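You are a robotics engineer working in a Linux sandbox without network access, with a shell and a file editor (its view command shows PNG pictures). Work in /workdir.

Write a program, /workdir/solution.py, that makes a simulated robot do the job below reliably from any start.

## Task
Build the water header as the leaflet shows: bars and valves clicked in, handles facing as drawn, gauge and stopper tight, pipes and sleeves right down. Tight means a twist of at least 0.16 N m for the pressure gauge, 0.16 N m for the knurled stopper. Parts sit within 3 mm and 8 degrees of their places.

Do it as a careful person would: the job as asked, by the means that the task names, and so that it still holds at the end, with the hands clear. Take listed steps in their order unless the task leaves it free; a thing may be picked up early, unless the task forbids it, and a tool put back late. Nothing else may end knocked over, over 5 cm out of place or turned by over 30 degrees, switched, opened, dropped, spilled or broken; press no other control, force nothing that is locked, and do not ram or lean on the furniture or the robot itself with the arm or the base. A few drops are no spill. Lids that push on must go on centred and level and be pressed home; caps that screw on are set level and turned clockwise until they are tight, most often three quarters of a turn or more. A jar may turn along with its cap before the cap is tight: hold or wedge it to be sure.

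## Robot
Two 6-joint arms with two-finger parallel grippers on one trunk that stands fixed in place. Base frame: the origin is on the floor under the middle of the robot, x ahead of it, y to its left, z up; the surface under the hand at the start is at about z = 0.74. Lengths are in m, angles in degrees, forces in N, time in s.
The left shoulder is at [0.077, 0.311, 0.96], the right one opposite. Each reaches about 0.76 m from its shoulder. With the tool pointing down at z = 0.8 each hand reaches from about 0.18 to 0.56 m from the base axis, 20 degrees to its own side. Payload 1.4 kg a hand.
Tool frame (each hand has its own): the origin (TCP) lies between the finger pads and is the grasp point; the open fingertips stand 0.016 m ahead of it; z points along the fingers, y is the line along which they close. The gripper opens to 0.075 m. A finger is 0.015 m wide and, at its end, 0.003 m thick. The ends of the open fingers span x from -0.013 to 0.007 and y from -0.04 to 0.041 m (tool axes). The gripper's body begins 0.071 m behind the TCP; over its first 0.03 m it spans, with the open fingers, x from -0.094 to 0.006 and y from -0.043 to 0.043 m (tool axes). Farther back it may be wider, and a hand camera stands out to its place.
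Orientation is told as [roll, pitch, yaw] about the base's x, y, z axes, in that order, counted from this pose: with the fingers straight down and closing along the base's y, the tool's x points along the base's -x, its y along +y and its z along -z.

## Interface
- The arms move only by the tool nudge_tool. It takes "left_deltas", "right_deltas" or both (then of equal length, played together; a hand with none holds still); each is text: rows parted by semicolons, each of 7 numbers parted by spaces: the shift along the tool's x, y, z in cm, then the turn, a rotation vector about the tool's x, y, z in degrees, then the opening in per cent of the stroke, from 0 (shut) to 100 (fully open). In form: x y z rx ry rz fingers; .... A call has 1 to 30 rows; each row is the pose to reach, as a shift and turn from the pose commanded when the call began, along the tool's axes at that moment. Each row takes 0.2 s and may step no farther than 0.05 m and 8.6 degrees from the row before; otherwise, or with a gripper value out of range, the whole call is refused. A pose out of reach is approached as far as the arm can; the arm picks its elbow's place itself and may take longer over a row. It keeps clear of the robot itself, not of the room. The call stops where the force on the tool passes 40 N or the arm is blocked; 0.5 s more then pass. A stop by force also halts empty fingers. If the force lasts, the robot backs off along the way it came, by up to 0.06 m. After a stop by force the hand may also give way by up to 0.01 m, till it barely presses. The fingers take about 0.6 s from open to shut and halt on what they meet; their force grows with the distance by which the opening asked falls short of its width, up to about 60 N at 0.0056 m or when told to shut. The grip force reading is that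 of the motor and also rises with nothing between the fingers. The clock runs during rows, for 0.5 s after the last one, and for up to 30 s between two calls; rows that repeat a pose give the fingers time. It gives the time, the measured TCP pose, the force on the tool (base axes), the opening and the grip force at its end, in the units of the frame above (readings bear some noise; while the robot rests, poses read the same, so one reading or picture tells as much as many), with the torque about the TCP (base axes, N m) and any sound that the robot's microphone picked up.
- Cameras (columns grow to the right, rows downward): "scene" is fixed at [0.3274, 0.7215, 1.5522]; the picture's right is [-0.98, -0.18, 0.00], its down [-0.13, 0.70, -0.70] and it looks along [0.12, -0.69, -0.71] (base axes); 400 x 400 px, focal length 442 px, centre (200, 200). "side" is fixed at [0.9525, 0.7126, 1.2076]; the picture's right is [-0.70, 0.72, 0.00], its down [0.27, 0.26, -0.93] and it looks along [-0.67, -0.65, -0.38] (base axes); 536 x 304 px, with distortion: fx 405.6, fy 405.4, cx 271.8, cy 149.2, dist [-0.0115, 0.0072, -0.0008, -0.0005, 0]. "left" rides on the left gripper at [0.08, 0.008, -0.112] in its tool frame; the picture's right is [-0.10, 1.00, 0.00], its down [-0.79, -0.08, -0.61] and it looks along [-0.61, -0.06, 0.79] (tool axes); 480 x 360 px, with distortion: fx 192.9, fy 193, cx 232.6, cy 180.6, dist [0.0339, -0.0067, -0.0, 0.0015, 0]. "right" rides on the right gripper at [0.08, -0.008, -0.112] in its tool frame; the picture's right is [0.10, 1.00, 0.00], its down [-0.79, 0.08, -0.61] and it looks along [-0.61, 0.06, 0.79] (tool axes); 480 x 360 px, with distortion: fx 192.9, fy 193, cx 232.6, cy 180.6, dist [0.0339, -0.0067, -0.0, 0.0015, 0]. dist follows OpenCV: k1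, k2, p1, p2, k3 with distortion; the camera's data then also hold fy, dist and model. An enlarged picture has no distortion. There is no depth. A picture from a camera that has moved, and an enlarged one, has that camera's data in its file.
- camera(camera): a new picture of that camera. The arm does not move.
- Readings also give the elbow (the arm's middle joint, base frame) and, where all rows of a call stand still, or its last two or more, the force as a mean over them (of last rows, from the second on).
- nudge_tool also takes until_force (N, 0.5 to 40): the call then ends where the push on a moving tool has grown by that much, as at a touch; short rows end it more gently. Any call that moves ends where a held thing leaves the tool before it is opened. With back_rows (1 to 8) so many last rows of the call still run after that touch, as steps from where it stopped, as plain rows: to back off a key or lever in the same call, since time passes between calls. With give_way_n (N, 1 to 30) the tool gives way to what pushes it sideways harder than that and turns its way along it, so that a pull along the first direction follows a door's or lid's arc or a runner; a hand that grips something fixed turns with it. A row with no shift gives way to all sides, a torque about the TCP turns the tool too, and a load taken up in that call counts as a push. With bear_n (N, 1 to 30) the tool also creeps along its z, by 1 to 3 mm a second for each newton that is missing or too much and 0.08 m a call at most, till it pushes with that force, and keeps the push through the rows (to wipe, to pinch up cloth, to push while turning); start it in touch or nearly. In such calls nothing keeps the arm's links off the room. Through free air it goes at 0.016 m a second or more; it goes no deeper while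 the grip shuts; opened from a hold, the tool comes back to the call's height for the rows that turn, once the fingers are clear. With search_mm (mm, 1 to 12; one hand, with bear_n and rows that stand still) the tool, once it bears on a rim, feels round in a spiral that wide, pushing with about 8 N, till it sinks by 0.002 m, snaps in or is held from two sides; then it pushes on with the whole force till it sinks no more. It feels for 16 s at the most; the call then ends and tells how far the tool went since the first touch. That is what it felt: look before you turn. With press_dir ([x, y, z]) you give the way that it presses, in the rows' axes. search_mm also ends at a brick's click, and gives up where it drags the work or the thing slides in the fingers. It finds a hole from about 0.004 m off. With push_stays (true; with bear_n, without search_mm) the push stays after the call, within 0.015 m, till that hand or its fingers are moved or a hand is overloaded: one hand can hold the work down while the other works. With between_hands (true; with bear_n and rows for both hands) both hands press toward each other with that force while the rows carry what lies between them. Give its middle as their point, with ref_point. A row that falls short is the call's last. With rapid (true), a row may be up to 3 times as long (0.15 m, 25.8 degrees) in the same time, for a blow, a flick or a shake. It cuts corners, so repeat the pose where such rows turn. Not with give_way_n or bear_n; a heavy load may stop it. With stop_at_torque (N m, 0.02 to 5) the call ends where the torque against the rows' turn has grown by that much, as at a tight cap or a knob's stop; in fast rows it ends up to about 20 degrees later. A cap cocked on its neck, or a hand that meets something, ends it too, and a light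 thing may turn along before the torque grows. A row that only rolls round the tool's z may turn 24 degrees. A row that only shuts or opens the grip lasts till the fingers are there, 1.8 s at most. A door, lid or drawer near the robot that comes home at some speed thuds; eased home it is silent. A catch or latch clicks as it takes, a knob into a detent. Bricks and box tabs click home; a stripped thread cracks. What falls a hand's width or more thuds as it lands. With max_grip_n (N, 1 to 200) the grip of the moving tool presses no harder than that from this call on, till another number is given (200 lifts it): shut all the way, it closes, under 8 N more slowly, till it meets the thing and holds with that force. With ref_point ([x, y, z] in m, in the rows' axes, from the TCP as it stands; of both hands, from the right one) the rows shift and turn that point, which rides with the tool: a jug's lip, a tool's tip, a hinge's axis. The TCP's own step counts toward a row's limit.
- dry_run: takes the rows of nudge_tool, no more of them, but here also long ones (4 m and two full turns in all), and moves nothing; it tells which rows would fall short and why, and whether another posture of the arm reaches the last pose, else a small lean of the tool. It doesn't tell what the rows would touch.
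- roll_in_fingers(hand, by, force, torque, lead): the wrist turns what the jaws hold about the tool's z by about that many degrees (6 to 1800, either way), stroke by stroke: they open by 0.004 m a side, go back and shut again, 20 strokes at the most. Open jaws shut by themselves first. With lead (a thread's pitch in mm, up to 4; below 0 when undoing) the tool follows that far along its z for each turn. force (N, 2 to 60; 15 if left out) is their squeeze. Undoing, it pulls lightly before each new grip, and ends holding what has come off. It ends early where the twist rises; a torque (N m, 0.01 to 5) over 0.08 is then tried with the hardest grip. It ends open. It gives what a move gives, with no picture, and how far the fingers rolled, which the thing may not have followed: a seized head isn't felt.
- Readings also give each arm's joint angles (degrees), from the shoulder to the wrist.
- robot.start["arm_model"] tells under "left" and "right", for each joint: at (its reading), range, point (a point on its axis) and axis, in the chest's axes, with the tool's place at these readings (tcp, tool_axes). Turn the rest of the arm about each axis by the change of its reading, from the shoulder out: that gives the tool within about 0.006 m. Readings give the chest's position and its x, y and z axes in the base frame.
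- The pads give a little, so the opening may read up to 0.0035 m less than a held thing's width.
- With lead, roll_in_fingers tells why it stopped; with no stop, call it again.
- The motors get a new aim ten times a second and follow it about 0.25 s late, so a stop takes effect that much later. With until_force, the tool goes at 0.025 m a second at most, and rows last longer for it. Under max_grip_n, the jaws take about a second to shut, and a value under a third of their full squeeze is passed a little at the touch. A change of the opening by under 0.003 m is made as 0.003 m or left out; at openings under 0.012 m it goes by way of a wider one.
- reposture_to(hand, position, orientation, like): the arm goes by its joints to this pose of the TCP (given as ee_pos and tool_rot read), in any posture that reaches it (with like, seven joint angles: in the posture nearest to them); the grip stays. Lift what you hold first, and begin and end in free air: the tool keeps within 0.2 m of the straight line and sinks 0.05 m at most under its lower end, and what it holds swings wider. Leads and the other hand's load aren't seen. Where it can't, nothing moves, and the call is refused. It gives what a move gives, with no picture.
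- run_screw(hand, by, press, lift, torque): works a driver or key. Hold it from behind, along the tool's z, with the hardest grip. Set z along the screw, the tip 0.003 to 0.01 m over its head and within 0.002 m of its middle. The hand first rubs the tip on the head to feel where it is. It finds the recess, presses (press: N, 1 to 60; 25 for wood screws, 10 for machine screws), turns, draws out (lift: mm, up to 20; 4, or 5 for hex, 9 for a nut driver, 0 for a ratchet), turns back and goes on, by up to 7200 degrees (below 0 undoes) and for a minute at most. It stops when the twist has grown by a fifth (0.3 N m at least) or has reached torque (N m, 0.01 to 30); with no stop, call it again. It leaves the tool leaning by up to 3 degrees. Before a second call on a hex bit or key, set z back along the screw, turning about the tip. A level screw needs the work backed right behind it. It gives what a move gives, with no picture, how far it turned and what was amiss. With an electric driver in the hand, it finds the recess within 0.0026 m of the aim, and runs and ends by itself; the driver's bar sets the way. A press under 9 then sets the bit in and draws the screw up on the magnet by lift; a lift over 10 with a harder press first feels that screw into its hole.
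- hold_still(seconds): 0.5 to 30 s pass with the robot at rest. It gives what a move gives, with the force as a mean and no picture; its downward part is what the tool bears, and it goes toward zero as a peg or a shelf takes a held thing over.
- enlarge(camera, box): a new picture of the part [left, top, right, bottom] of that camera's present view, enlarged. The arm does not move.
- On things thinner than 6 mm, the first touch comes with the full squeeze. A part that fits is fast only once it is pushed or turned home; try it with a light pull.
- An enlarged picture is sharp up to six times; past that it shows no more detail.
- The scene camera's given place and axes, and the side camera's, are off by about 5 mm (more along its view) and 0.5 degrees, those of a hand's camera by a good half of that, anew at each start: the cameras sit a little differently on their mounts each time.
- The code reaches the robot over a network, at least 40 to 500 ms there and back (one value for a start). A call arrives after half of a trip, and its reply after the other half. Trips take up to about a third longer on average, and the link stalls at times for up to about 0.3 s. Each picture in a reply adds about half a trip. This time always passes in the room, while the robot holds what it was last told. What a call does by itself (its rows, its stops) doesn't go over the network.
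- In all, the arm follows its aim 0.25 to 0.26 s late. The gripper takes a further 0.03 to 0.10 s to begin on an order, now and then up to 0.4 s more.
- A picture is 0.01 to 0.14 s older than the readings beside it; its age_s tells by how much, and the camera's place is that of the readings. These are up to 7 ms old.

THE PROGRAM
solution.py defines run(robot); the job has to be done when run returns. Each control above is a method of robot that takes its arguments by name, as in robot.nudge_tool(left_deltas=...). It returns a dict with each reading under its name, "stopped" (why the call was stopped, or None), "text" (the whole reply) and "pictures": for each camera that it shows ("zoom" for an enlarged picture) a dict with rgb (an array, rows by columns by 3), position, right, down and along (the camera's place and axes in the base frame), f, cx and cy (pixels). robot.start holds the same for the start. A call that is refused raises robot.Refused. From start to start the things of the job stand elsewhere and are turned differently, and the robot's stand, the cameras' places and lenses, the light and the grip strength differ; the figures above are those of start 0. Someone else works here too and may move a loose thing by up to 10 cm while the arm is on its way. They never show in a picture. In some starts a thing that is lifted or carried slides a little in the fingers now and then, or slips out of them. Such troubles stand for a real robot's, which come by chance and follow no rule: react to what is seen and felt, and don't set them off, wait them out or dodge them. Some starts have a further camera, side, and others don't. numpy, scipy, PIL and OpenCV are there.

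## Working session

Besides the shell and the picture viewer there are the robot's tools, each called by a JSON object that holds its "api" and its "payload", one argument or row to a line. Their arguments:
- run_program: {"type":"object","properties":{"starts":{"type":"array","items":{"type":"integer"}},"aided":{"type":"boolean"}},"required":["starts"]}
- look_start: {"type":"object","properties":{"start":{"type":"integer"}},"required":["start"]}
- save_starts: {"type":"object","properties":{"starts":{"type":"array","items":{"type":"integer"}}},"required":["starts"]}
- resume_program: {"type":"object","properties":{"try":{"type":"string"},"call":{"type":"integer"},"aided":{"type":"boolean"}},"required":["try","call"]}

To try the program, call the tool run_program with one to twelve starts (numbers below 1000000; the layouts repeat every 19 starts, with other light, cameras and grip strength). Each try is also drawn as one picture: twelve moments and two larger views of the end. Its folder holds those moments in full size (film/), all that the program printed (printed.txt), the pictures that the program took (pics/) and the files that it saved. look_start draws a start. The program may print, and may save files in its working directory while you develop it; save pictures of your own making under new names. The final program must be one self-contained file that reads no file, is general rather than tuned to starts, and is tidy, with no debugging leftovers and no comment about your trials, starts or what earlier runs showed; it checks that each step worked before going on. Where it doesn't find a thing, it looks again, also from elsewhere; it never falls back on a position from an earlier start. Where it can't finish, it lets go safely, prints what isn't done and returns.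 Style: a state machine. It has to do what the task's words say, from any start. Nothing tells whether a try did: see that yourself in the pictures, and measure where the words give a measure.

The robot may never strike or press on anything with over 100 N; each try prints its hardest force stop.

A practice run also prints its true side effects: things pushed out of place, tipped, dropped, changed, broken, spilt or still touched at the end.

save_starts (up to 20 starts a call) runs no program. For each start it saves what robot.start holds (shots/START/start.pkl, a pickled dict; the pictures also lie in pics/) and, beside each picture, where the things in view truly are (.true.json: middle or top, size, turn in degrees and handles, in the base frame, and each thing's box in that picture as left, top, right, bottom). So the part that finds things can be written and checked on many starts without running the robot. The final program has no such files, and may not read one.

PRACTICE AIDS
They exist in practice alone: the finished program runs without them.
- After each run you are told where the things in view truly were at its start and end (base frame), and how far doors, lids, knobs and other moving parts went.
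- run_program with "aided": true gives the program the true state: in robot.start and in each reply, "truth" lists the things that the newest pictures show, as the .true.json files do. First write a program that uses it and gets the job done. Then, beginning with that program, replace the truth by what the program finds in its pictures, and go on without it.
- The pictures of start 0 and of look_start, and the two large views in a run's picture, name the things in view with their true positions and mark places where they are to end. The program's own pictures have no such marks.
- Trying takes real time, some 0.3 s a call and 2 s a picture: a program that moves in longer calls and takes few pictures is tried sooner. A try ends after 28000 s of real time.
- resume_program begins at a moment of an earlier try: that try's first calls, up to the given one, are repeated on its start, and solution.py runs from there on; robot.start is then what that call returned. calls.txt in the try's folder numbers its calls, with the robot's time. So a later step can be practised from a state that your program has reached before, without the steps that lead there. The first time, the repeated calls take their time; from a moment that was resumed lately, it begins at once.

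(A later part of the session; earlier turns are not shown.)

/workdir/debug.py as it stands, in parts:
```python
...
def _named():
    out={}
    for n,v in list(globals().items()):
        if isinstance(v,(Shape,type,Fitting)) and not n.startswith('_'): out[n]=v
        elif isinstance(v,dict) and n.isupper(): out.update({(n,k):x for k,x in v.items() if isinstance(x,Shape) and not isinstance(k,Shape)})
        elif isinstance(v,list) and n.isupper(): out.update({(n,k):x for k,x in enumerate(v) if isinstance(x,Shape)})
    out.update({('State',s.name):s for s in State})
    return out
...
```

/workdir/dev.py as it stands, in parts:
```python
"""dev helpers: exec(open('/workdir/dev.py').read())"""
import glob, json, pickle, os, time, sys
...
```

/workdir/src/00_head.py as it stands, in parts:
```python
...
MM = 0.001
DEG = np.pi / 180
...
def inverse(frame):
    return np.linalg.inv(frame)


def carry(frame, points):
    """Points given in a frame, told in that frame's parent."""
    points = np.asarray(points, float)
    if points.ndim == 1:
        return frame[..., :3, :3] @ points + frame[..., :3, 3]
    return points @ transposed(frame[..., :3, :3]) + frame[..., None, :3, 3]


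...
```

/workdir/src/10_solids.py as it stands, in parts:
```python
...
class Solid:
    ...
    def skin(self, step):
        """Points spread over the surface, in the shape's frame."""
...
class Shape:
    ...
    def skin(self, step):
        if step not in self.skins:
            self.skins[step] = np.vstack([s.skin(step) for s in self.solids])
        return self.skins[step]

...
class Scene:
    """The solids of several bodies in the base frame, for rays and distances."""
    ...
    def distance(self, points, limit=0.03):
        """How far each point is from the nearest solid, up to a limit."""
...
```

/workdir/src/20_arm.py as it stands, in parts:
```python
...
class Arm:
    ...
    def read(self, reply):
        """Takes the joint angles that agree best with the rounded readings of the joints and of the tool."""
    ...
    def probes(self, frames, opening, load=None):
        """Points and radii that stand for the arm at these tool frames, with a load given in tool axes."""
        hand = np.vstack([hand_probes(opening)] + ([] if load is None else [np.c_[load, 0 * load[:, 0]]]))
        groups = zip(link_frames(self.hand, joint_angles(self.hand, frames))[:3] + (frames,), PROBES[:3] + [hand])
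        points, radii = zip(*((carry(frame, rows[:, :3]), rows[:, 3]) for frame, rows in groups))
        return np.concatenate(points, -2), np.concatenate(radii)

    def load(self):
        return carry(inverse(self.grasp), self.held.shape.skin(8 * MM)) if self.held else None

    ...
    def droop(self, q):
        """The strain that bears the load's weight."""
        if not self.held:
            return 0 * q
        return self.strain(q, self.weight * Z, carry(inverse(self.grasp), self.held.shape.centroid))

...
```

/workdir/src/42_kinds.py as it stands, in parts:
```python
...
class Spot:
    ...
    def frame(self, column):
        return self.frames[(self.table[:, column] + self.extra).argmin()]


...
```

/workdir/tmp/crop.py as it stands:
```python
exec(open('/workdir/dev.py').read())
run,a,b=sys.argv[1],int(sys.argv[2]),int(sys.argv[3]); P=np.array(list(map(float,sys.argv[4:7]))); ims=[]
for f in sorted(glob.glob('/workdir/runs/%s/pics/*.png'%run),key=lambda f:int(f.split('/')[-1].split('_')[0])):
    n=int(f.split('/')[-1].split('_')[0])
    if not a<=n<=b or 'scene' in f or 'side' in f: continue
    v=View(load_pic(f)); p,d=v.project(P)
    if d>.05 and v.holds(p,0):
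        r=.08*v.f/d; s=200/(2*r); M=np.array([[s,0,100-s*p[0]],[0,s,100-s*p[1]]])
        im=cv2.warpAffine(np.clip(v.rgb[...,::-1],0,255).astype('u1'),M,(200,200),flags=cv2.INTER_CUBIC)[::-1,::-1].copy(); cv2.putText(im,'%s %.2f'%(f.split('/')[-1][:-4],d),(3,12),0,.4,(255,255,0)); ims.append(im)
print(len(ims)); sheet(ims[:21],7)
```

```bash
cd /workdir && cat src/20_arm*; cat exp/t_sv2.py exp/r5.py
```

```text
# ---------------------------------------------------------------- arms

SHOULDER = {"left": np.array([0.06, 0.3, 0.96]), "right": np.array([0.06, -0.3, 0.96])}
LENGTHS, OUTSET, BEND = np.array([0.264, 0.25224, 0.074]), 0.02, np.arctan2(0.06, 0.245)
WRIST_TO_TCP = np.array([0.044, 0, 0.1663])
LOWEST, HIGHEST = np.array([[-148, -88, 22, -88, -88, -118], [148, 118, 175, 88, 88, 118]]) * DEG
DRAG = np.array([0.42, 1.4, 0.8, 0.9, 0.78, 0.72]) * DEG
STICKING = np.array([0.45, 2.5, 1.6, 1.35, 1.0, 1.0]) * DEG
TAP_GAIN = np.array([1.0, 1.0, 0.8, 1.4, 2.3, 2.3])
TAP_SCATTER = np.array([0.12, 0.2, 0.4, 0.14, 0.09, 0.12]) * DEG
STIFFNESS = np.array([80.0, 80, 80, 10, 10, 10])
DOWN = np.diag([-1.0, 1, -1])
STROKE = 0.075
CAMERA = {"left": pose([0.08, 0.0078, -0.1115], turn([-0.49637, -0.54774, 1.60173])),
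          "right": pose([0.08, -0.0078, -0.1106], turn([-0.53366, -0.48375, 1.41556]))}


def link_slopes(q):
    return np.cumsum(q[..., 1:4], -1) - [0, BEND, 0]


def link_frames(hand, q):
    """Frames of the upper arm, the forearm, the wrist and the tool for joint angles q."""
    swing, slopes = turn(q[..., :1] * Z), link_slopes(q)
    upper, fore, wrist = (swing @ turn(slopes[..., i, None] * Y) for i in range(3))
    shoulder = SHOULDER[hand] + OUTSET * swing[..., 0]
    elbow = shoulder + LENGTHS[0] * upper[..., 2]
    centre = elbow + LENGTHS[1] * fore[..., 2] + LENGTHS[2] * wrist[..., 2]
    tool = wrist @ turn(q[..., 4:5] * X) @ turn(q[..., 5:] * Z)
    return pose(shoulder, upper), pose(elbow, fore), pose(centre, wrist), pose(centre + tool @ WRIST_TO_TCP, tool)


def tool_frame(hand, q):
    return link_frames(hand, q)[3]


def joint_angles(hand, frames):
    """Joint angles for tool frames; a frame out of reach gets a straight elbow, which is past its limit."""
    axes = frames[..., :3, :3]
    centre = frames[..., :3, 3] - axes @ WRIST_TO_TCP - SHOULDER[hand]
    swing = np.arctan2(centre[..., 1], centre[..., 0])
    axes = turn(-swing[..., None] * Z) @ axes
    pitch = np.arctan2(axes[..., 0, 2], axes[..., 2, 2]) % (2 * np.pi)
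    out = norm(centre[..., :2]) - OUTSET - LENGTHS[2] * np.sin(pitch)
    up = centre[..., 2] - LENGTHS[2] * np.cos(pitch)
    upper, fore = LENGTHS[:2]
    elbow = np.arccos(np.clip((out ** 2 + up ** 2 - upper ** 2 - fore ** 2) / (2 * upper * fore), -1, 1))
    lift = np.arctan2(out, up) - np.arctan2(fore * np.sin(elbow), upper + fore * np.cos(elbow))
    return np.stack([swing, lift, elbow + BEND, pitch - lift - elbow - BEND,
                     np.arcsin(np.clip(-axes[..., 1, 2], -1, 1)), np.arctan2(axes[..., 1, 0], axes[..., 1, 1])], -1)


def slack(q):
    """How far the joints are from their nearest limit; a nearly straight elbow counts for less, as it adds little reach."""
    worth = np.where(np.arange(6) == 2, np.clip(q / (56 * DEG), 0.3, 1), 1)
    return np.minimum((q - LOWEST) * worth, HIGHEST - q).min(-1)


def leaning(place, azimuth, tilt):
    """A tool frame whose fingers lean from straight down by tilt, towards an azimuth."""
    return pose(place, turn(np.multiply.outer(azimuth, Z)) @ turn(np.multiply.outer(-tilt, Y)) @ DOWN)


class Calibration:
    """A Kalman filter for how the true hand differs from the motors' readings.

    Its state: a twist of the arm's base; the joints' offsets, slopes and play; the links' sag;
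    a twist at the tool, and a second one there that fades as the arm moves on.
    """

    SPREAD = np.r_[np.array([11, 11, 2]) * MM, np.array([0.3, 0.3, 1]) * DEG, [2 * DEG] * 6, [0.5 * DEG] * 9, [0.03 * DEG] * 6,
                   [1.5 * MM] * 3, [0.3 * DEG] * 3, [1.4 * MM] * 3, [0.3 * DEG] * 3]
    MIDDLE = np.array([0, 30, 80, 30, 0, 0]) * DEG

    def __init__(self, hand):
        self.hand, self.state, self.cov = hand, 0 * self.SPREAD, np.diag(self.SPREAD ** 2)
        self.state[21], self.flank = 0.07 * DEG, np.zeros(6)
        tips = self.slope(self.MIDDLE + [0, 0, 0, 40 * DEG, 0, 0], np.zeros(3))[:3]
        self.cov -= self.cov @ tips.T @ np.linalg.solve(tips @ self.cov @ tips.T + (7 * MM) ** 2 * np.eye(3), tips @ self.cov)

    def errors(self, q, state):
        out = state[..., 6:12] + state[..., 12:18] * (q - self.MIDDLE) - state[..., 21:27] * self.flank
        out[..., 1:4] += state[..., 18:21] * (np.sin(link_slopes(q)) - 0.5)
        return out

    def ends(self, state):
        return twist_about(state[..., :6], SHOULDER[self.hand]), twist_pose(state[..., 27:33] + state[..., 33:])

    def frame(self, q, state=None):
        state = self.state if state is None else state
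        base, tool = self.ends(state)
        return base @ tool_frame(self.hand, q + self.errors(q, state)) @ tool

    def joints(self, frames):
        """The readings at which the hand truly is at these frames."""
        base, tool = self.ends(self.state)
        true = joint_angles(self.hand, inverse(base) @ frames @ inverse(tool))
        q = true - self.errors(true - self.state[6:12], self.state)
        q[..., 2] = np.where(true[..., 2] < BEND + 6 * DEG, 0, q[..., 2])
        return q

    def slope(self, q, point=PALM.middle):
        """How the hand's turn and a point on it change with the state."""
        moved = self.frame(q, self.state + 1e-5 * np.eye(len(self.state)))
        out = difference(moved, self.frame(q)).T / 1e-5
        out[:3] += np.cross(out[3:].T, self.frame(q)[:3, :3] @ point).T
        return out

    def doubt(self, q):
        slope = self.slope(q)
        return slope @ self.cov @ slope.T

    def advance(self, step):
        """Follows a step of the joints."""
        self.flank = np.clip(self.flank + step / (0.08 * DEG), -1, 1)
        keep = np.r_[np.ones(33), [np.exp(-abs(step).max() / (25 * DEG))] * 6]
        self.state = self.state * keep
        self.cov = self.cov * np.outer(keep, keep) + np.diag((1 - keep ** 2) * self.SPREAD ** 2)

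    def loosen(self, share):
        self.cov = self.cov + np.diag(np.r_[np.zeros(33), share * self.SPREAD[33:]] ** 2)

    def forget(self, share):
        self.cov = self.cov + np.diag((share * self.SPREAD) ** 2)

    def learn(self, q, twist, cov):
        """Takes in a fit that moved the palm by a twist and left this covariance."""
        before = self.doubt(q)
        gain = self.cov @ self.slope(q).T @ np.linalg.inv(before)
        self.state = self.state + gain @ twist
        self.cov = self.cov - 0.97 * gain @ (before - cov) @ gain.T


def probe_points():
    """Rows of point and radius that stand for the palm, and for the links in their own frames."""
    palm = PALM.solids[0].skin(11 * MM)
    motor = [(-0.044, 0, z, 0.036) for z in (-0.105, -0.135, -0.165)]
    bracket = [(x, 0, -0.122, 0.014) for x in (0, 0.02, 0.04, 0.06)] + [(0.085, 0, -0.123, 0.024)]
    links = [[(0, 0, z, 0.045) for z in np.linspace(0.1, 0.26, 3)], [(0, 0, z, 0.045) for z in np.linspace(0, 0.25, 6)],
             [(-0.04, 0, 0, 0.04), (-0.07, 0, 0, 0.04), (-0.04, 0, -0.05, 0.04)]]
    return [np.array(rows) for rows in links] + [np.vstack([np.c_[palm, [4 * MM] * len(palm)], motor, bracket])]


def finger_points():
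    tip, rest = (np.vstack([s.skin(step * MM) for s in solids])
                 for solids, step in ((FINGERS[1].solids[:1], 5), (FINGERS[1].solids[1:], 10)))
    points = np.vstack([tip, rest])
    return np.c_[points, np.clip(-0.05 * points[:, 2], 0, 3 * MM)]


PROBES, FINGER_PROBES = probe_points(), finger_points()


def hand_probes(opening):
    """Rows of point and radius that stand for a hand with its fingers at an opening."""
    return np.vstack([PROBES[3]] + [(FINGER_PROBES + [0, opening / 2, 0, 0]) * [1, side, 1, 1] for side in (-1, 1)])


def camera_frame(picture):
    u, _, v = np.linalg.svd(np.c_[picture["right"], picture["down"], picture["along"]])
    return pose(picture["position"], u @ v)


class Arm:
    """One arm: its readings, the pose last commanded, and where its hand truly is."""

    def __init__(self, hand, reply):
        self.hand, self.model, self.camera, self.tint = hand, Calibration(hand), CAMERA[hand], np.zeros(3)
        self.palm = Body("palm", PALM, pose(), doubt(1, 1, 1, 1))
        self.fingers = [Body("finger", FINGERS[side], pose(), holder=self.palm) for side in (-1, 1)]
        self.limbs = [Body("limb", shape, pose()) for shape in LINKS + [WRIST_MOTOR, CAMERA_BOX]]
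        self.held, self.grasp, self.weight, self.q, self.lens = None, None, 0.0, None, None
        self.lag, self.sticking, self.way = np.array([-DRAG, DRAG]), np.array([STICKING] * 2), np.zeros(6)
        self.read(reply)
        self.sent, self.astray, self.opening = self.reading, True, self.width

    @property
    def frame(self):
        return self.palm.frame

    @property
    def eye(self):
        return carry(self.frame, self.camera[:3, 3])

    @property
    def bodies(self):
        return [self.palm] + self.fingers + self.limbs

    def read(self, reply):
        """Takes the joint angles that agree best with the rounded readings of the joints and of the tool."""
        names = "joint angles", "ee_pos", "tool_rot", "gripper_width", "torque"
        self.angles, place, euler, self.width, self.torque = (np.array(reply[self.hand + "_" + name]) for name in names)
        side = -1 if self.hand == "left" else 1
        q = (np.delete(self.angles, 2) - [0, 0, 0, 0, 90, 0]) * [side, 1, 1, 1, side, side] * DEG
        told = pose(place, Rotation.from_euler("xyz", euler, degrees=True).as_matrix() @ DOWN)
        frame, weights = tool_frame(self.hand, q), np.array([9, 9, 9, 1, 1, 1])
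        slope = difference(tool_frame(self.hand, q + 1e-5 * np.eye(6)), frame) / 1e-5 * weights
        self.take(q + np.linalg.solve(slope @ slope.T + np.eye(6), slope @ (difference(told, frame) * weights)))

    def has_crept(self, picture):
        """Whether the joints have moved on since they were read, to judge by the camera's place told with a picture."""
        return norm(difference(camera_frame(picture), self.reading @ CAMERA[self.hand])[3:]) > 0.22 * DEG

    def take(self, q):
        if self.q is not None:
            self.model.advance(q - self.q)
        self.reading, self.q = tool_frame(self.hand, q), q
        self.arrange(self.model.frame(q))

    def arrange(self, frame):
        """Puts the hand at a frame, with all that rides on it."""
        self.palm.frame = frame
        gap = self.width + (2 * MM if self.held else 0)
        for side, finger in zip((-1, 1), self.fingers):
            finger.frame = frame @ pose(side * gap / 2 * Y)
        for limb, place in zip(self.limbs, link_frames(self.hand, joint_angles(self.hand, frame))):
            limb.frame = place
        if self.held:
            self.held.put(frame @ inverse(self.grasp))

    def ghosts(self, frame):
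        """Bodies that stand for the arm with its hand at a frame."""
        places = link_frames(self.hand, joint_angles(self.hand, frame)) + (frame,)
        return [Body("limb", body.shape, place) for body, place in zip(self.limbs + [self.palm], places)]

    def hold(self, part):
        self.held, part.holder, self.grasp = part, self.palm, inverse(part.frame) @ self.frame

    def let_go(self):
        if self.held:
            self.held.holder = None
        self.held, self.weight = None, 0.0

    def probes(self, frames, opening, load=None):
        """Points and radii that stand for the arm at these tool frames, with a load given in tool axes."""
        hand = np.vstack([hand_probes(opening)] + ([] if load is None else [np.c_[load, 0 * load[:, 0]]]))
        groups = zip(link_frames(self.hand, joint_angles(self.hand, frames))[:3] + (frames,), PROBES[:3] + [hand])
        points, radii = zip(*((carry(frame, rows[:, :3]), rows[:, 3]) for frame, rows in groups))
        return np.concatenate(points, -2), np.concatenate(radii)

    def load(self):
        return carry(inverse(self.grasp), self.held.shape.skin(8 * MM)) if self.held else None

    def levers(self, q, point):
        """How far a point, given in tool axes, moves for each joint's turn."""
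        q = q[..., None, :]
        return (carry(self.model.frame(q + 1e-5 * np.eye(6)), point) - carry(self.model.frame(q), point)) / 1e-5

    def strain(self, q, force, point):
        """How far the soft joints' aims must lie beyond them for the hand to push with a force at a point."""
        return self.levers(q, point) @ force / STIFFNESS

    def droop(self, q):
        """The strain that bears the load's weight."""
        if not self.held:
            return 0 * q
        return self.strain(q, self.weight * Z, carry(inverse(self.grasp), self.held.shape.centroid))

    def aims(self, path):
        """Joint aims that make the dragging joints follow a path of readings; a joint that starts gets a kick."""
        way, out, last = np.zeros(6), [], self.q
        for i, q in enumerate(path):
            moving = abs(q - last) > 0.06 * DEG
            starting = moving & (np.sign(q - last) != way) & (abs(path[i:i + 4] - last).max(0) > DEG) & (i + 2 < len(path))
            way, last = np.where(moving, np.sign(q - last), way), np.where(moving, q, last)
            out.append(q + self.lag.mean(0) + way * np.where(starting, STICKING, (self.lag[1] - self.lag[0]) / 2))
        self.way = way
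        return np.array(out) + self.droop(path)

    def learn_lag(self, aim, start):
        """After a free move: keeps how far each joint that moved has stayed behind its aim, unless that aim is lost."""
        lag = aim - self.q - self.droop(self.q)
        if abs(lag).max() > 4.5 * DEG:
            self.astray = True
            return
        for joint in np.nonzero((self.q - start) * self.way > 0.25 * DEG)[0]:
            way, drag = self.way[joint], DRAG[joint]
            side = int(way > 0)
            seen = np.clip(lag[joint], (way - 0.8) * drag, (way + 0.8) * drag)
            self.lag[side, joint] += 0.4 * (seen - self.lag[side, joint])

    def rest(self):
        """The aims that leave each joint midway between the two ends of its friction."""
        return self.q + self.lag.mean(0) + self.droop(self.q)

    def miss(self, spot, target, sinking):
        """How far a frame that rides on the tool is off a target, and what each joint does about it.

        With sinking, both hold for the moment when the shoulder alone has lowered it to the target's level.
        """
        q = self.q.copy()
        for _ in range(3 if sinking else 1):
            frame = self.model.frame(q) @ spot
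            slope = difference(self.model.frame(q + 1e-5 * np.eye(6)) @ spot, frame) / 1e-5
            error = difference(target, frame)
            q[1] += error[2] / slope[1, 2]
        if sinking:
            slope = slope - np.outer(slope[:, 2] / slope[1, 2], slope[1])
        return error, slope, q[1] - self.q[1]

    def correction(self, error, slope, joints):
        """The steps of those few joints that best undo an error, given how roughly each one steps."""
        best, least = None, np.inf
        for count in range(1, len(joints) + 1):
            for chosen in map(list, combinations(joints, count)):
                some = slope[chosen]
                step = np.linalg.solve(some @ some.T + 1e-5 * np.eye(count), some @ error)
                step /= max(1, abs(step).max() / (1.3 * DEG))
                cost = norm(error - step @ some) ** 2 + 0.12 * ((TAP_SCATTER[chosen] * norm(some)) ** 2).sum()
                if cost < least:
                    best, least = step @ np.eye(6)[chosen], cost
        return best

    def rows(self, poses):
        """The text of rows for commanded poses."""
        steps = inverse(self.sent) @ poses
        numbers = np.c_[100 * steps[:, :3, 3], turn_vector(steps[:, :3, :3]) / DEG,
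                        np.full(len(steps), np.clip(100 * self.opening / STROKE, 0, 100))]
        return ";".join(" ".join("%.3f" % n for n in row) for row in numbers)

    def paced(self, poses):
        """The same poses, with more put between wherever a step is too long for a row."""
        out, last = [], self.sent
        for frame in poses:
            step = difference(frame, last)
            count = int(max(norm(step[:3]) / 0.048, norm(step[3:]) / (8.2 * DEG))) + 1
            out.extend(blend(last, frame, np.arange(1, count + 1) / count))
            last = frame
        return np.array(out)


src=open('/workdir/exp/t_chart.py').read(); exec(src[:src.index('def chart(n)')])
dbg=open('/workdir/debug.py').read(); exec(dbg[dbg.index('def _named'):dbg.index('def checkpoint')])
def load2(n):
    names=_named()
    class U(pickle.Unpickler):
        def persistent_load(s,k): return None if k=='robot' else names[k]
    c,S=U(open('/workdir/data/sv2/%d.pkl'%n,'rb')).load()
    for v in S: v.rgb=cv2.imdecode(v.rgb,1).astype(np.float32)
    return c,S
if __name__=='__main__' and len(sys.argv)>1:
    for n in map(int,sys.argv[1:]):
        c,S=load2(n); t=time.time(); c.find_parts(S,c.region()); c.things=[None]*(7-sum(b.name not in KINDS for b in c.things))+c.things
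        c.things=[b or c.board for b in c.things]
        print(n,round(time.time()-t),compare(c,n%19).replace('\n%d '%(n%19),'\n%d '%n),flush=True)
DBG.pics=False
DBG.stop=lambda j: j.setbacks>=3 or j.surveys>=1
def _save(self,views,region):
    ids={id(v):k for k,v in _named().items()}
    class P(pickle.Pickler):
        def reducer_override(s,o):
            if isinstance(o,View): return View.__new__,(View,),{k:(cv2.imencode('.png',np.clip(v+.5,0,255).astype('u1'))[1] if k=='rgb' else v) for k,v in o.__dict__.items()}
            return NotImplemented
        def persistent_id(s,o): return 'robot' if isinstance(o,Proxy) else ids.get(id(o))
    P(open('sv.pkl','wb')).dump((self,views))
Job.find_parts=_save
```

```bash
cd /workdir && ./P 056_start412 260 330 190 | head -60; python tmp/crop.py 056_start412 218 330 0.462 -0.055 0.79
```

```text
260 watch sup 0.69/0.68 xy 0.6 -3.4 depth -6.3 rot -2.0 0.1 0.4 land -0.92 -1.71
266 watch sup 0.68/0.69 xy 0.6 -3.5 depth -6.5 rot -2.0 0.0 0.5 land -0.86 -1.78
267 swing 1.8 F [-6.2 6.6 -2.6]
269 watch sup 0.69/0.66 xy -0.1 -1.7 depth 3.0 rot -2.5 1.2 0.2 
269 FASTEN
270 shove 14 stop None
272 watch sup 0.74/0.69 xy 0.7 -2.0 depth 8.0 rot -5.3 1.4 0.4 
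273 shove 22 stop None
275 watch sup 0.74/0.71 xy 0.9 -2.0 depth 8.1 rot -5.2 1.4 0.4 
276 shove 28 stop None
278 watch sup 0.74/0.72 xy 1.0 -1.9 depth 8.1 rot -5.2 1.7 0.3 
279 call nudge_tool left {} F [-2.2, 3.5, 3.6] w 0.0237 | stopped in row 6 (left hand): the arm was blocked; the commanded pose is now the measured one
279 shove 34 stop stopped in row 6 (left hand): the arm was blocked; the commanded pose is now the measured one
281 call hold_still right {'seconds': 0.5} F [-0.5, -0.3, -0.3] w 0.075 | 
283 SLID cold bar [-10.1 2.1 2.3] mm [-4.7 -23.6 0.1] deg
283 watch sup 0.72/0.70 xy 0.8 -2.1 depth 7.9 rot -5.2 1.9 0.3 
285 call nudge_tool left {} F [-1.9, 2.1, 3.0] w 0.0237 | left hand out of reach, approached as far as the arm can: row 1 (row 1: the arm would meet the other arm; short by 0.017 m and 1.0 d
285 shove 40 stop out of reach
287 watch sup 0.71/0.72 xy 0.8 -2.0 depth 7.9 rot -5.2 1.9 0.3 
293 refit 0.43>0.44 l [0.8 -0. -0.7] mm [0. -0.2 0.2] deg r [-0.3 0.3 -0.5] mm [0. -0.1 -0.1] deg sup 0.72/1269 0.44/1151 0.7s
293 examine True cold bar sup 0.67 seen 1345 xy 0.2 -2.1 depth 8.6 rot -5.2 -0.3 0.4 filled False over [0. 0.]
293 PICK cold bar(464 44 792 t5) left cost 0.1 w24 at [461.6 20.7 820. ] az -48 tilt 14 -> at [461.5 19.7 819. ] az -30 tilt 10 seat risk 0.0
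300 track cold bar sup 0.76 seen 1096 [-0.3 -0.2 0.2] mm [-0. -0. -0.] deg
302 track cold bar sup 0.74 seen 994 [0.1 0.1 -0.2] mm [-0.2 -0.1 -0.2] deg
303 close_in True [0.8 -0. 0.4] mm [0.4 -0.1 -0.3] deg
303 approach off [0.8 -0. 0.4] mm [0.4 -0.1 -0.3] deg part moved [-0.4 0.2 -0.2] mm [-0.2 0.8 -0.3] deg
304 clasp width 23.9 want 24.1
310 watch sup 0.66/0.66 xy 0.1 -1.8 depth 8.7 rot -5.3 0.6 0.2 
310 FASTEN
311 shove 14 stop None
313 watch sup 0.67/0.68 xy 0.1 -1.9 depth 8.7 rot -5.3 0.4 0.2 
314 shove 22 stop None
316 watch sup 0.67/0.67 xy 0.1 -1.9 depth 8.4 rot -5.3 -0.8 0.1 
317 shove 28 stop None
319 watch sup 0.68/0.67 xy 0.1 -2.0 depth 8.4 rot -5.3 -0.4 0.1 
320 call nudge_tool left {} F [8.3, -5.1, 4.5] w 0.0244 | stopped in row 6 (left hand): the arm was blocked; the commanded pose is now the measured one
320 shove 34 stop stopped in row 6 (left hand): the arm was blocked; the commanded pose is now the measured one
322 watch sup 0.68/0.68 xy -0.0 -2.1 depth 8.4 rot -5.2 0.6 0.1 
328 examine True cold bar sup 0.69 seen 2030 xy 0.2 -2.0 depth 8.6 rot -5.3 0.5 -0.0 filled False over [0. 0.]
328 PICK cold bar(464 45 792 t5) left cost 0.1 w24 at [461.9 20.9 820.1] az -51 tilt 13 -> at [461.5 19.7 819. ] az -30 tilt 10 seat risk 0.0
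42
```

```bash
cd /workdir && cat TR 2>/dev/null | head -20; cat > tmp/tr1.py <<'E'
import pickle,sys,numpy as np
np.set_printoptions(precision=2,suppress=True,linewidth=220)
f=open('/workdir/runs/%s/trace.pkl'%sys.argv[1],'rb'); a,b=int(sys.argv[2]),int(sys.argv[3]); D=np.pi/180
while True:
    try: r=pickle.load(f)
    except EOFError: break
    if a<=r['n']<=b: print(r['n'],r['who'],r['hand'],'q',r['q0']/D if r['n']==a else '','want',(r['aims'][-1]-r['q0']-r['lag'].mean(0)-r['droop'])/D,'got',(r['q1']-r['q0'])/D,'F',r['F'],r['stop'] or '')
E
python tmp/tr1.py 056_start412 219 267
```

```text
#!/usr/bin/env python
"""TR run from to [who]"""
import pickle,sys,glob,numpy as np
np.set_printoptions(precision=1,suppress=True,linewidth=200,floatmode='fixed')
def load(run):
    f=open(glob.glob('/workdir/runs/%s*/trace.pkl'%run)[0],'rb'); out=[]
    while True:
        try: out.append(pickle.load(f))
        except EOFError: return out
D=np.pi/180
def s(v,p=1): return ' '.join('%*.*f'%(p+3,p,x) if abs(x)>=.5*10**-p else ' '*(p+2)+'.' for x in v/D)
if __name__=='__main__':
  for r in load(sys.argv[1]):
    if int(sys.argv[2])<=r['n']<=int(sys.argv[3]) and (len(sys.argv)<5 or r['who'] in sys.argv[4]):
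        print(r['n'],r['hand'][0],r['who'][:5].ljust(5),'pk',s(r['aims'][0]-r['q0']) if r['who'] in('tap',) else ' '*29,'|mv',s(r['q1']-r['q0'],2),'|lag',s(r['aims'][-1]-r['q1']-r['droop']),*[t[:60] for t in r['text'] if 'time_s' not in t])
219 follow left q [-46.65  53.23  61.63  65.32 -19.11  88.  ] want [ 0.01 -2.28 -2.23  2.78  0.    0.01] got [-0.04 -0.56 -0.14  1.41  0.21  0.01] F [ 0.1 -0.7 -9.2] 
220 follow left q  want [-0.74  3.94  1.18 -4.57 -4.11 -1.17] got [-0.3   2.15  0.9  -3.73 -1.06 -0.61] F [ 0.1  1.6 -1.9] 
225 tap left q  want [-0.    0.    0.    0.1  -0.84  0.23] got [ 0.03  0.03  0.09  0.08 -0.09  0.18] F [ 2.1 -2.6 -4.4] 
226 tap left q  want [-0.    0.    0.   -0.07 -0.78  0.09] got [ 0.01  0.03 -0.02 -0.03  0.    0.01] F [-1.8  1.6 -5.7] 
227 tap left q  want [-0.    0.    0.    0.   -0.78  0.1 ] got [ 0.04 -0.02  0.02 -0.05 -0.    0.03] F [ 1.9 -1.5 -4.6] 
228 tap left q  want [-0.    0.    0.    0.   -0.83 -0.  ] got [-0.    0.01 -0.01  0.06 -0.09 -0.01] F [-0.4  0.5 -5.7] 
231 tap left q  want [-0.    0.    0.    0.   -0.68  0.11] got [ 0.    0.06 -0.1   0.13 -0.   -0.02] F [-6.2  6.6 -6.1] 
232 tap left q  want [-0.    0.    0.   -0.08 -0.68  0.13] got [-0.04 -0.07 -0.06  0.01 -0.01  0.19] F [-1.   1.2 -6. ] 
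233 tap left q  want [-0.    0.    0.    0.   -0.63  0.05] got [ 0.01 -0.    0.   -0.01 -0.    0.1 ] F [-3.   2.5 -6. ] 
234 tap left q  want [-0.    0.    0.    0.   -0.63 -0.  ] got [ 0.05  0.   -0.01 -0.01  0.    0.03] F [-2.4  3.9 -5.8] 
237 tap left q  want [-0.    0.    0.    0.19 -0.66 -0.  ] got [-0.01 -0.04 -0.03  0.64  0.01 -0.  ] F [-2.3  2.4 -5.1] 
238 tap left q  want [-0.    0.    0.   -0.43 -0.66 -0.  ] got [ 0.05  0.01  0.02 -0.29 -0.01 -0.03] F [-0.3 -0.5 -6.1] 
239 tap left q  want [-0.    0.    0.   -0.14 -0.7  -0.  ] got [ 0.03  0.01 -0.01 -0.04 -0.09  0.02] F [ 0.9 -1.7 -5.6] 
240 tap left q  want [-0.    0.    0.   -0.09 -0.58 -0.  ] got [ 0.01 -0.02 -0.01 -0.08 -0.   -0.02] F [ 1.6 -2.2 -5.8] 
243 tap left q  want [-0.    0.    0.   -0.15 -0.64 -0.  ] got [-0.05  0.02  0.02 -0.17 -0.01 -0.  ] F [-1.9  3.1 -6. ] 
244 tap left q  want [-0.    0.    0.    0.   -0.59 -0.  ] got [ 0.04 -0.   -0.   -0.03  0.    0.02] F [-0.4 -0.7 -7.2] 
245 tap left q  want [-0.    0.    0.    0.   -0.64 -0.05] got [-0.05  0.   -0.   -0.   -0.   -0.02] F [-1.5  1.7 -5.5] 
246 tap left q  want [-0.    0.    0.    0.   -0.6  -0.05] got [ 0.06  0.01 -0.01 -0.    0.   -0.07] F [-0.9  0.4 -5.9] 
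249 tap left q  want [-0.    0.    0.    0.11 -0.62 -0.  ] got [-0.09 -0.   -0.02  0.29  0.    0.01] F [-0.1  0.5 -6. ] 
250 tap left q  want [-0.    0.    0.   -0.17 -0.55 -0.  ] got [-0.06  0.    0.03 -0.38  0.   -0.02] F [ 2.1 -2.7 -4.6] 
251 tap left q  want [-0.    0.    0.    0.18 -0.51 -0.  ] got [ 0.07  0.04 -0.14  0.39 -0.01 -0.01] F [-6.   6.6 -6.7] 
252 tap left q  want [-0.    0.    0.   -0.09 -0.57 -0.  ] got [ 0.03 -0.03  0.02 -0.11  0.01  0.04] F [-4.7  3.7 -5.9] 
255 tap left q  want [-0.    0.    0.    0.   -0.63 -0.  ] got [ 0.09  0.03 -0.07  0.02 -0.01 -0.  ] F [-2.3  2.3 -5.8] 
256 tap left q  want [-0.    0.    0.    0.   -0.55 -0.05] got [ 0.04  0.02 -0.04 -0.02  0.   -0.02] F [-2.7  2.4 -5.7] 
257 tap left q  want [-0.    0.    0.    0.1  -0.43 -0.  ] got [ 0.02 -0.   -0.02  0.38  0.   -0.  ] F [-4.1  3.9 -5.9] 
258 tap left q  want [-0.    0.    0.   -0.27 -0.38 -0.  ] got [-0.1  -0.04  0.07 -0.38 -0.    0.01] F [ 0.9 -1.7 -6.2] 
261 tap left q  want [-0.    0.    0.    0.   -0.6  -0.05] got [-0.02 -0.   -0.02  0.01  0.   -0.1 ] F [ 0.8 -2.1 -4.9] 
262 tap left q  want [-0.    0.    0.    0.   -0.59 -0.04] got [-0.03 -0.    0.    0.    0.01 -0.02] F [-1.1  2.  -5.9] 
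263 tap left q  want [-0.    0.    0.    0.   -0.58 -0.  ] got [ 0.02  0.01 -0.01 -0.01 -0.    0.01] F [-1.2  1.9 -5.4] 
264 tap left q  want [-0.    0.    0.    0.   -0.59 -0.05] got [ 0.02 -0.    0.01  0.   -0.    0.01] F [-1.9  2.3 -6.2] 
267 swing left q  want [-0.    3.44  0.    0.   -0.   -0.  ] got [-0.06  1.43 -0.19 -0.09 -0.28  0.1 ] F [-6.2  6.6 -2.6] 
```

View /workdir/tmp/m.png

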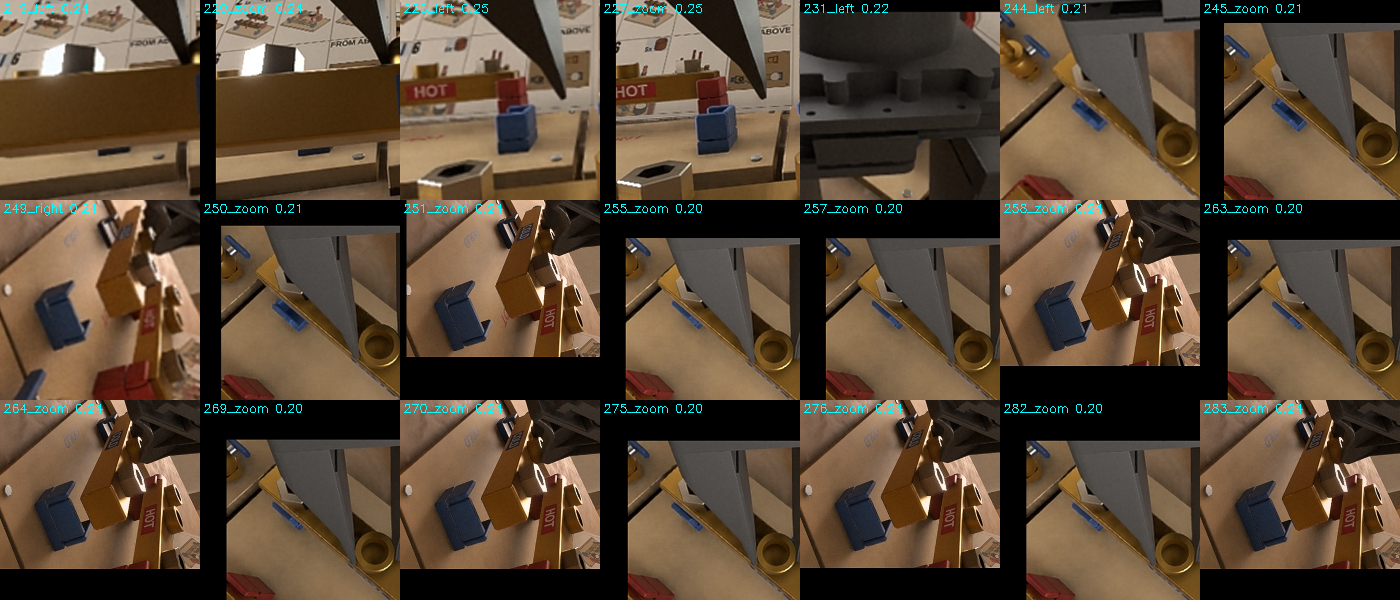

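```bash
cd /workdir && cat dev.py | head -30; cat > tmp/c1.py <<'E'
exec(open('/workdir/dev.py').read())
dbg=open('/workdir/debug.py').read(); exec(dbg[dbg.index('def _named'):dbg.index('def checkpoint')])
def ck(f):
    names=_named()
    class U(pickle.Unpickler):
        def persistent_load(s,k): return None if k=='robot' else names[k]
    return U(open(f,'rb')).load()[0]
E
cat > tmp/c2.py <<'E'
exec(open('/workdir/tmp/c1.py').read())
j=ck('/workdir/runs/056_start412/ck/0269_FASTEN.pkl')
a,b=j.arms
print('left',a.q/DEG,a.frame[:3,3]); print('right',b.q/DEG,b.frame[:3,3])
pts,rad=a.probes(a.frame[None],a.width)
for body in b.bodies+[t for t in j.things if t is not a.held]:
    d=Scene([body]).distance(pts[0])-rad; i=d.argmin()
    if d.min()<.05: print(body.name,round(d.min()/MM,1),carry(inverse(a.frame),pts[0][i])/MM)
sk=carry(a.held.frame,a.held.shape.skin(3*MM))
for body in b.bodies+[t for t in j.things if t is not a.held]:
    d=Scene([body]).distance(sk)
    if d.min()<.03: print('bar-',body.name,round(d.min()/MM,1),carry(inverse(a.held.frame),sk[d.argmin()])/MM)
print(a.lag/DEG,a.sticking/DEG,a.droop(a.q)/DEG)
E
python tmp/c2.py; ls runs/056_start412/film | head -30; cat src/40_plan*
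```

```text
"""dev helpers: exec(open('/workdir/dev.py').read())"""
import glob, json, pickle, os, time, sys
for _f in sorted(glob.glob('/workdir/src/*.py')): exec(compile(open(_f).read(),_f,'exec'))
np.set_printoptions(precision=2,suppress=True,linewidth=170)
def load_pic(f):
    c=json.load(open(f[:-4]+'.json')); c['rgb']=cv2.imread(f)[...,::-1]; return c
def draw(view,bodies,k=1,outline=None,text=''):
    im=cv2.resize(np.clip(view.rgb[...,::-1],0,255).astype('u1'),None,fx=k,fy=k,interpolation=cv2.INTER_CUBIC)
    o=outline or Outline(view,Scene(bodies),np.ones(len(bodies),bool))
    sh=getattr(o,'share',np.ones(len(o.points)))
    for p,s in zip((o.pixels+.5)*k-.5,sh):
        cv2.circle(im,(int(p[0]*16),int(p[1]*16)),10,(0,255,0) if s>.4 else (255,0,255),-1,cv2.LINE_AA,4)
    cv2.putText(im,text,(3,12),0,.42,(255,255,0))
    return im
def sheet(ims,cols,out='/workdir/tmp/m.png'):
    h=max(i.shape[0] for i in ims); w=max(i.shape[1] for i in ims); M=np.zeros((-(-len(ims)//cols)*h,cols*w,3),'u1')
    for k,i in enumerate(ims): r,c=divmod(k,cols); M[r*h:r*h+i.shape[0],c*w:c*w+i.shape[1]]=i
    cv2.imwrite(out,M)
def with_pics(start):
    start=dict(start)
    if 'left' not in start.get('pictures',{}):
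        start['pictures']={}
        for h in HANDS:
            F=pose(start[h+'_ee_pos'],Rotation.from_euler('xyz',start[h+'_tool_rot'],degrees=True).as_matrix()@DOWN)@CAMERA[h]
            start['pictures'][h]=dict(position=F[:3,3],right=F[:3,0],down=F[:3,1],along=F[:3,2])
    return start
def load_sv(n):
    start,rec=pickle.load(open('/workdir/data/sv/%d.pkl'%n,'rb'))
    for r in rec: r[2]['rgb']=cv2.imdecode(r[2]['rgb'],1)
    return with_pics(start),rec
left [-46.86  56.26  62.02  62.91 -20.59  87.82] [0.46 0.01 0.83]
right [ 13.07   0.38 166.85 -39.28 -39.93 -98.38] [ 0.36 -0.16  0.86]
palm -15.0 [  -3.22 -379.89 -207.94]
finger -15.0 [  -3.22 -379.89 -207.94]
finger -15.0 [  -3.22 -379.89 -207.94]
limb -15.0 [  -3.22 -379.89 -207.94]
limb -15.0 [  -3.22 -379.89 -207.94]
limb -15.0 [  -3.22 -379.89 -207.94]
limb -15.0 [  -3.22 -379.89 -207.94]
bench -15.0 [  -3.22 -379.89 -207.94]
trunk -15.0 [  -3.22 -379.89 -207.94]
board -15.0 [  -3.22 -379.89 -207.94]
rack -15.0 [  -3.22 -379.89 -207.94]
leaflet -15.0 [  -3.22 -379.89 -207.94]
pipe tray -15.0 [  -3.22 -379.89 -207.94]
parts tray -15.0 [  -3.22 -379.89 -207.94]
hot bar -15.0 [  -3.22 -379.89 -207.94]
red pipe -15.0 [  -3.22 -379.89 -207.94]
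red pipe -15.0 [  -3.22 -379.89 -207.94]
blue pipe -15.0 [  -3.22 -379.89 -207.94]
blue pipe -15.0 [  -3.22 -379.89 -207.94]
blue pipe -15.0 [  -3.22 -379.89 -207.94]
gauge -15.0 [  -3.22 -379.89 -207.94]
red valve -15.0 [  -3.22 -379.89 -207.94]
blue valve -15.0 [  -3.22 -379.89 -207.94]
blue valve -15.0 [  -3.22 -379.89 -207.94]
red valve -15.0 [  -3.22 -379.89 -207.94]
blue valve -15.0 [  -3.22 -379.89 -207.94]
stopper -15.0 [  -3.22 -379.89 -207.94]
sleeve -15.0 [  -3.22 -379.89 -207.94]
sleeve -15.0 [  -3.22 -379.89 -207.94]
sleeve -15.0 [  -3.22 -379.89 -207.94]
sleeve -15.0 [  -3.22 -379.89 -207.94]
sleeve -15.0 [  -3.22 -379.89 -207.94]
bar- board 1.2 [-13.2 109.3 -13.1]
[[-0.41 -2.12 -1.25 -0.64 -0.95 -0.94]
 [ 0.36  1.4   0.32  1.18  1.06  0.9 ]] [[0.49 3.09 1.6  1.28 2.   1.2 ]
 [0.45 2.54 1.6  0.81 1.   1.4 ]] [ 0.01 -1.4  -0.71  0.45 -2.99  0.15]
00_0s.png
01_51s.png
02_88s.png
03_196s.png
04_315s.png
05_496s.png
06_679s.png
07_939s.png
08_1161s.png
09_1428s.png
10_1669s.png
11_2038s.png
# ---------------------------------------------------------------- ways

def clearances(arm, frames, opening, scene, load=None, margin=0.0):
    """For each tool frame, the least room between the arm and the scene (30 mm at most); bulky parts keep a margin."""
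    out = [np.zeros(0)]
    for batch in batches(frames, 200) if len(frames) else ():
        points, radii = arm.probes(batch, opening, load)
        wide = radii > 10 * MM
        out.append(np.minimum((scene.distance(points[:, wide], 0.075 + margin) - radii[wide]).min(1) - margin,
                              (scene.distance(points[:, ~wide], 0.034) - radii[~wide]).min(1)))
    return np.minimum(np.concatenate(out), 0.03)


class Router:
    """Finds a path of joint readings that keeps an arm and its load clear of a scene."""

    ROOM = 22 * MM

    def __init__(self, arm, scene):
        self.arm, self.scene, self.load = arm, scene, arm.load()
        self.opening = max(arm.width, arm.opening)

    def room(self, path):
        return clearances(self.arm, self.arm.model.frame(path), self.opening, self.scene, self.load)

    def raised(self, q, height, way=Z):
        """The farthest of a few poses straight above q, or along another way, that is within reach."""
        frames = shifted(self.arm.model.frame(q), np.outer([1, 0.7, 0.4], height * way))
        return next((p for p in self.arm.model.joints(frames) if slack(p) > 2 * DEG), q)

    def way_out(self, q, roomiest):
        """A way between upward and back along the fingers, or the roomiest of some ways to any side."""
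        frame, share = self.arm.model.frame(q), RNG.random()
        if not roomiest:
            return share * Z - (1 - share) * frame[:3, 2]
        ways = unit(RNG.normal(size=(12, 3)))
        return ways[clearances(self.arm, shifted(frame, 12 * MM * ways), self.opening, self.scene, self.load).argmax()]

    def leg(self, a, b):
        frames = tool_frame(self.arm.hand, np.linspace(a, b, 9))
        steps = difference(frames[1:], frames[:-1])
        length = np.maximum(norm(steps[:, :3]), 0.3 * norm(steps[:, 3:])).sum()
        return np.linspace(a, b, int(length / 0.011) + 2)[1:]

    def candidates(self, start, goal):
        yield []
        for first, second in ((0.04, 0.04), (0.09, 0.04), (0.04, 0.09), (0.1, 0.1), (0.17, 0.17)):
            yield [self.raised(start, first), self.raised(goal, second)]
        for i in range(180):
            ends = [self.raised(q, RNG.uniform(0.02, 0.12), self.way_out(q, i >= 120)) for q in (start, goal)]
            middle = np.mean(ends, 0) - np.array([0, 15, 0, 0, 0, 0]) * DEG + RNG.normal(size=6) * (8 + i % 60 / 2) * DEG
            if slack(middle) > 3 * DEG and middle[1] > -20 * DEG and self.arm.model.frame(middle)[2, 3] < 1.25:
                yield [ends[0], middle, ends[1]]

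    def route(self, start, goal):
        ends = self.room(np.array([start, goal]))
        best, least = None, 12 * MM
        for stops in self.candidates(start, goal):
            stops = [start] + stops + [goal]
            path = np.vstack([self.leg(a, b) for a, b in zip(stops, stops[1:])])
            index = np.arange(len(path))
            needed = np.minimum(self.ROOM, np.minimum(ends[0] + 2 * MM * index, ends[1] + 2 * MM * index[::-1]) - MM)
            room = self.room(path)
            lack = (needed - room).max()
            if lack < least and (room > np.minimum(needed, 8 * MM) - 2 * MM).all():
                best, least = self.thinned(path, room), lack
            if least <= 0:
                break
        return best

    @staticmethod
    def thinned(path, room):
        """Fewer, longer rows where there is room; short ones near things and at the end."""
        chosen = [len(path) - 1]
        while chosen[-1] > 0:
            near = room[max(chosen[-1] - 6, 0):chosen[-1] + 4].min()
            chosen.append(max(chosen[-1] - int(np.clip(near / (7 * MM), 1, min(4, len(chosen)))), 0))
        return path[chosen[::-1]]
```

```bash
cd /workdir && cat > tmp/c2.py <<'E'
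exec(open('/workdir/tmp/c1.py').read())
j=ck('/workdir/runs/056_start412/ck/0269_FASTEN.pkl')
a,b=j.arms
pts,rad=a.probes(a.frame[None],a.width)
for body in b.bodies+[t for t in j.things if t is not a.held]:
    d=Scene([body]).distance(pts[0],.2)-rad; i=d.argmin()
    if d.min()<.06: print(body.name,round(d.min()/MM,1),carry(inverse(a.frame),pts[0][i])/MM)
E
python tmp/c2.py; grep -n "would meet" runs/056_start412/log.txt | cut -c1-420 | head -5; grep -c "would meet" runs/05[0-6]_start*/log.txt 2>/dev/null | grep -v ":0"; sed -n 236,244p runs/056_start412/calls.txt | cut -c1-200
```

```text
palm 51.7 [ -46.49   39.92 -166.3 ]
finger 39.7 [ -44.    0. -135.]
trunk 57.5 [  -3.22 -379.89 -207.94]
board 45.5 [-23.66  17.85  -5.37]
hot bar 58.3 [  6.5   34.75 -54.  ]
115:[285 467s r610]    call nudge_tool left {} F [-1.9, 2.1, 3.0] w 0.0237 | left hand out of reach, approached as far as the arm can: row 1 (row 1: the arm would meet the other arm; short by 0.017 m and 1.0 degrees)
runs/056_start412/log.txt:1
runs/056_start413/log.txt:1
runs/056_start416/log.txt:1
runs/056_start418/log.txt:1
236 414.9 s enlarge
237 416.6 s nudge_tool
238 417.8 s nudge_tool
239 419.1 s nudge_tool
240 420.3 s nudge_tool
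241 420.6 s enlarge
242 421.1 s enlarge
243 422.8 s nudge_tool
244 424.0 s nudge_tool
```

```bash
cd /workdir && for s in 413 416 418; do grep -n -B3 -A2 "would meet" runs/056_start$s/log.txt | cut -c1-260; echo; done; ./TR 056_start412 219 232
```

```text
74-[219 362s r516]   track cold bar sup 0.60 seen 653 in hand [ 1.2  0.1 -1.9] mm [-0.2  3.8  0.2] deg
75-[219 362s r516] SET_DOWN
76-[223 372s r530]   track cold bar sup 0.57 seen 650 in hand [ 1.1  0.2 -1.3] mm [-0.3  3.6 -0.1] deg
77:[224 373s r531]    call nudge_tool left {} F [1.1, -4.2, -7.2] w 0.0241 | left hand out of reach, approached as far as the arm can: row 1 (row 1: the arm would meet the robot's body; short by 0.028 m and 1.0 degrees)
78-[226 376s r534]   lane [ 9.  5. 34.] open 46
79-[231 379s r538]   track cold bar sup 0.59 seen 186 [-0.4 -0.2  0.1] mm [-0.3  0.3  0.1] deg

271-[872 1569s r1586] PICK red valve(267 74 754 t91) left cost 19.5 w11 at [258.9  49.8 761.9] az 138 tilt 7 -> at [332.9 189.6 762.6] az -150 tilt 0 bench risk 3.1
272-[872 1569s r1586]   lane [ 3. -3. 35.] open 40
273-[876 1592s r1601]   track red valve sup 0.62 seen 234 [-0.1  0.3 -0.3] mm [-0.9 -0.9  0.4] deg
274:[878 1596s r1603]    call nudge_tool left {} F [0.5, -0.2, 2.3] w 0.0399 | left hand out of reach, approached as far as the arm can: row 6 (row 6: the arm would meet the robot's body; short by 0.008 m and 0.0 degrees)
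275-[879 1596s r1604]   track red valve sup 0.64 seen 227 [ 0.1 -0.2 -0.1] mm [-0.1  0.  -0. ] deg
276-[881 1598s r1605]   close_in True [ 0.  -0.4 -0.5] mm [0.5 0.6 0.1] deg

310-[790 1213s r1317] PICK blue valve(275 60 757 t90) left cost 4.0 w11 at [261.4  38.5 761.4] az -83 tilt 0 -> at [283.5 -53.5 761.5] az -17 tilt 0 rough risk 2.2
311-[791 1225s r1323]   lane [ 0.  0. 35.] open 34
312-[797 1237s r1334]   track blue valve sup 0.49 seen 251 [ 0.1  0.3 -0.2] mm [-0.4 -0.1 -0.2] deg
313:[798 1239s r1335]    call nudge_tool left {} F [1.4, -0.2, 1.3] w 0.0338 | left hand out of reach, approached as far as the arm can: row 4 (row 4: the arm would meet the robot's body; short by 0.003 m and 0.0 degrees)
314-[799 1239s r1336]   track blue valve sup 0.44 seen 256 [ 0.1 -0.1  0. ] mm [0.2 0.1 0. ] deg
315-[799 1239s r1336]   close_in False [-3.1  4.4 17.8] mm [ 0.2  0.5 -0.1] deg

219 l follo pk                               |mv -0.04 -0.56 -0.14  1.41  0.21  0.01 |lag    . -2.1 -2.5  1.5    . -0.1 left joints allow a turn about the tool's z of: [20.0, -70.0
220 l follo pk                               |mv -0.30  2.15  0.90 -3.73 -1.06 -0.61 |lag -0.4  1.4 -0.1 -0.6 -2.8 -0.7 left joints allow a turn about the tool's z of: [30.0, -210.
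225 l tap   pk    . -1.8 -1.2  2.3 -6.2  1.9 |mv  0.03  0.03  0.09  0.08 -0.09  0.18 |lag -0.1 -0.4 -0.6  0.3 -0.7    . left joints allow a turn about the tool's z of: [30.0, -210.
226 l tap   pk    . -1.8 -1.2 -0.7 -6.4  1.5 |mv  0.01  0.03 -0.02 -0.03     .  0.01 |lag    . -0.4 -0.4  0.2 -0.7  0.1 left joints allow a turn about the tool's z of: [30.0, -210.
227 l tap   pk    . -1.8 -1.2  0.6 -6.6  1.7 |mv  0.04 -0.02  0.02 -0.05     .  0.03 |lag -0.1 -0.3 -0.5  0.3 -0.7  0.1 left joints allow a turn about the tool's z of: [20.0, -210.
228 l tap   pk    . -1.8 -1.2  0.6 -6.9  0.2 |mv     .  0.01 -0.01  0.06 -0.09 -0.01 |lag    . -0.4 -0.5  0.2 -0.7    . left joints allow a turn about the tool's z of: [30.0, -210.
231 l tap   pk    . -1.8 -1.2  0.6 -6.7  1.9 |mv     .  0.06 -0.10  0.13     . -0.02 |lag    . -0.4 -0.4  0.1 -0.6  0.1 left joints allow a turn about the tool's z of: [20.0, -80.0
232 l tap   pk    . -1.8 -1.2 -0.7 -6.7  2.2 |mv -0.04 -0.07 -0.06  0.01 -0.01  0.19 |lag    . -0.3 -0.4  0.2 -0.6 -0.1 left joints allow a turn about the tool's z of: [30.0, -210.
```

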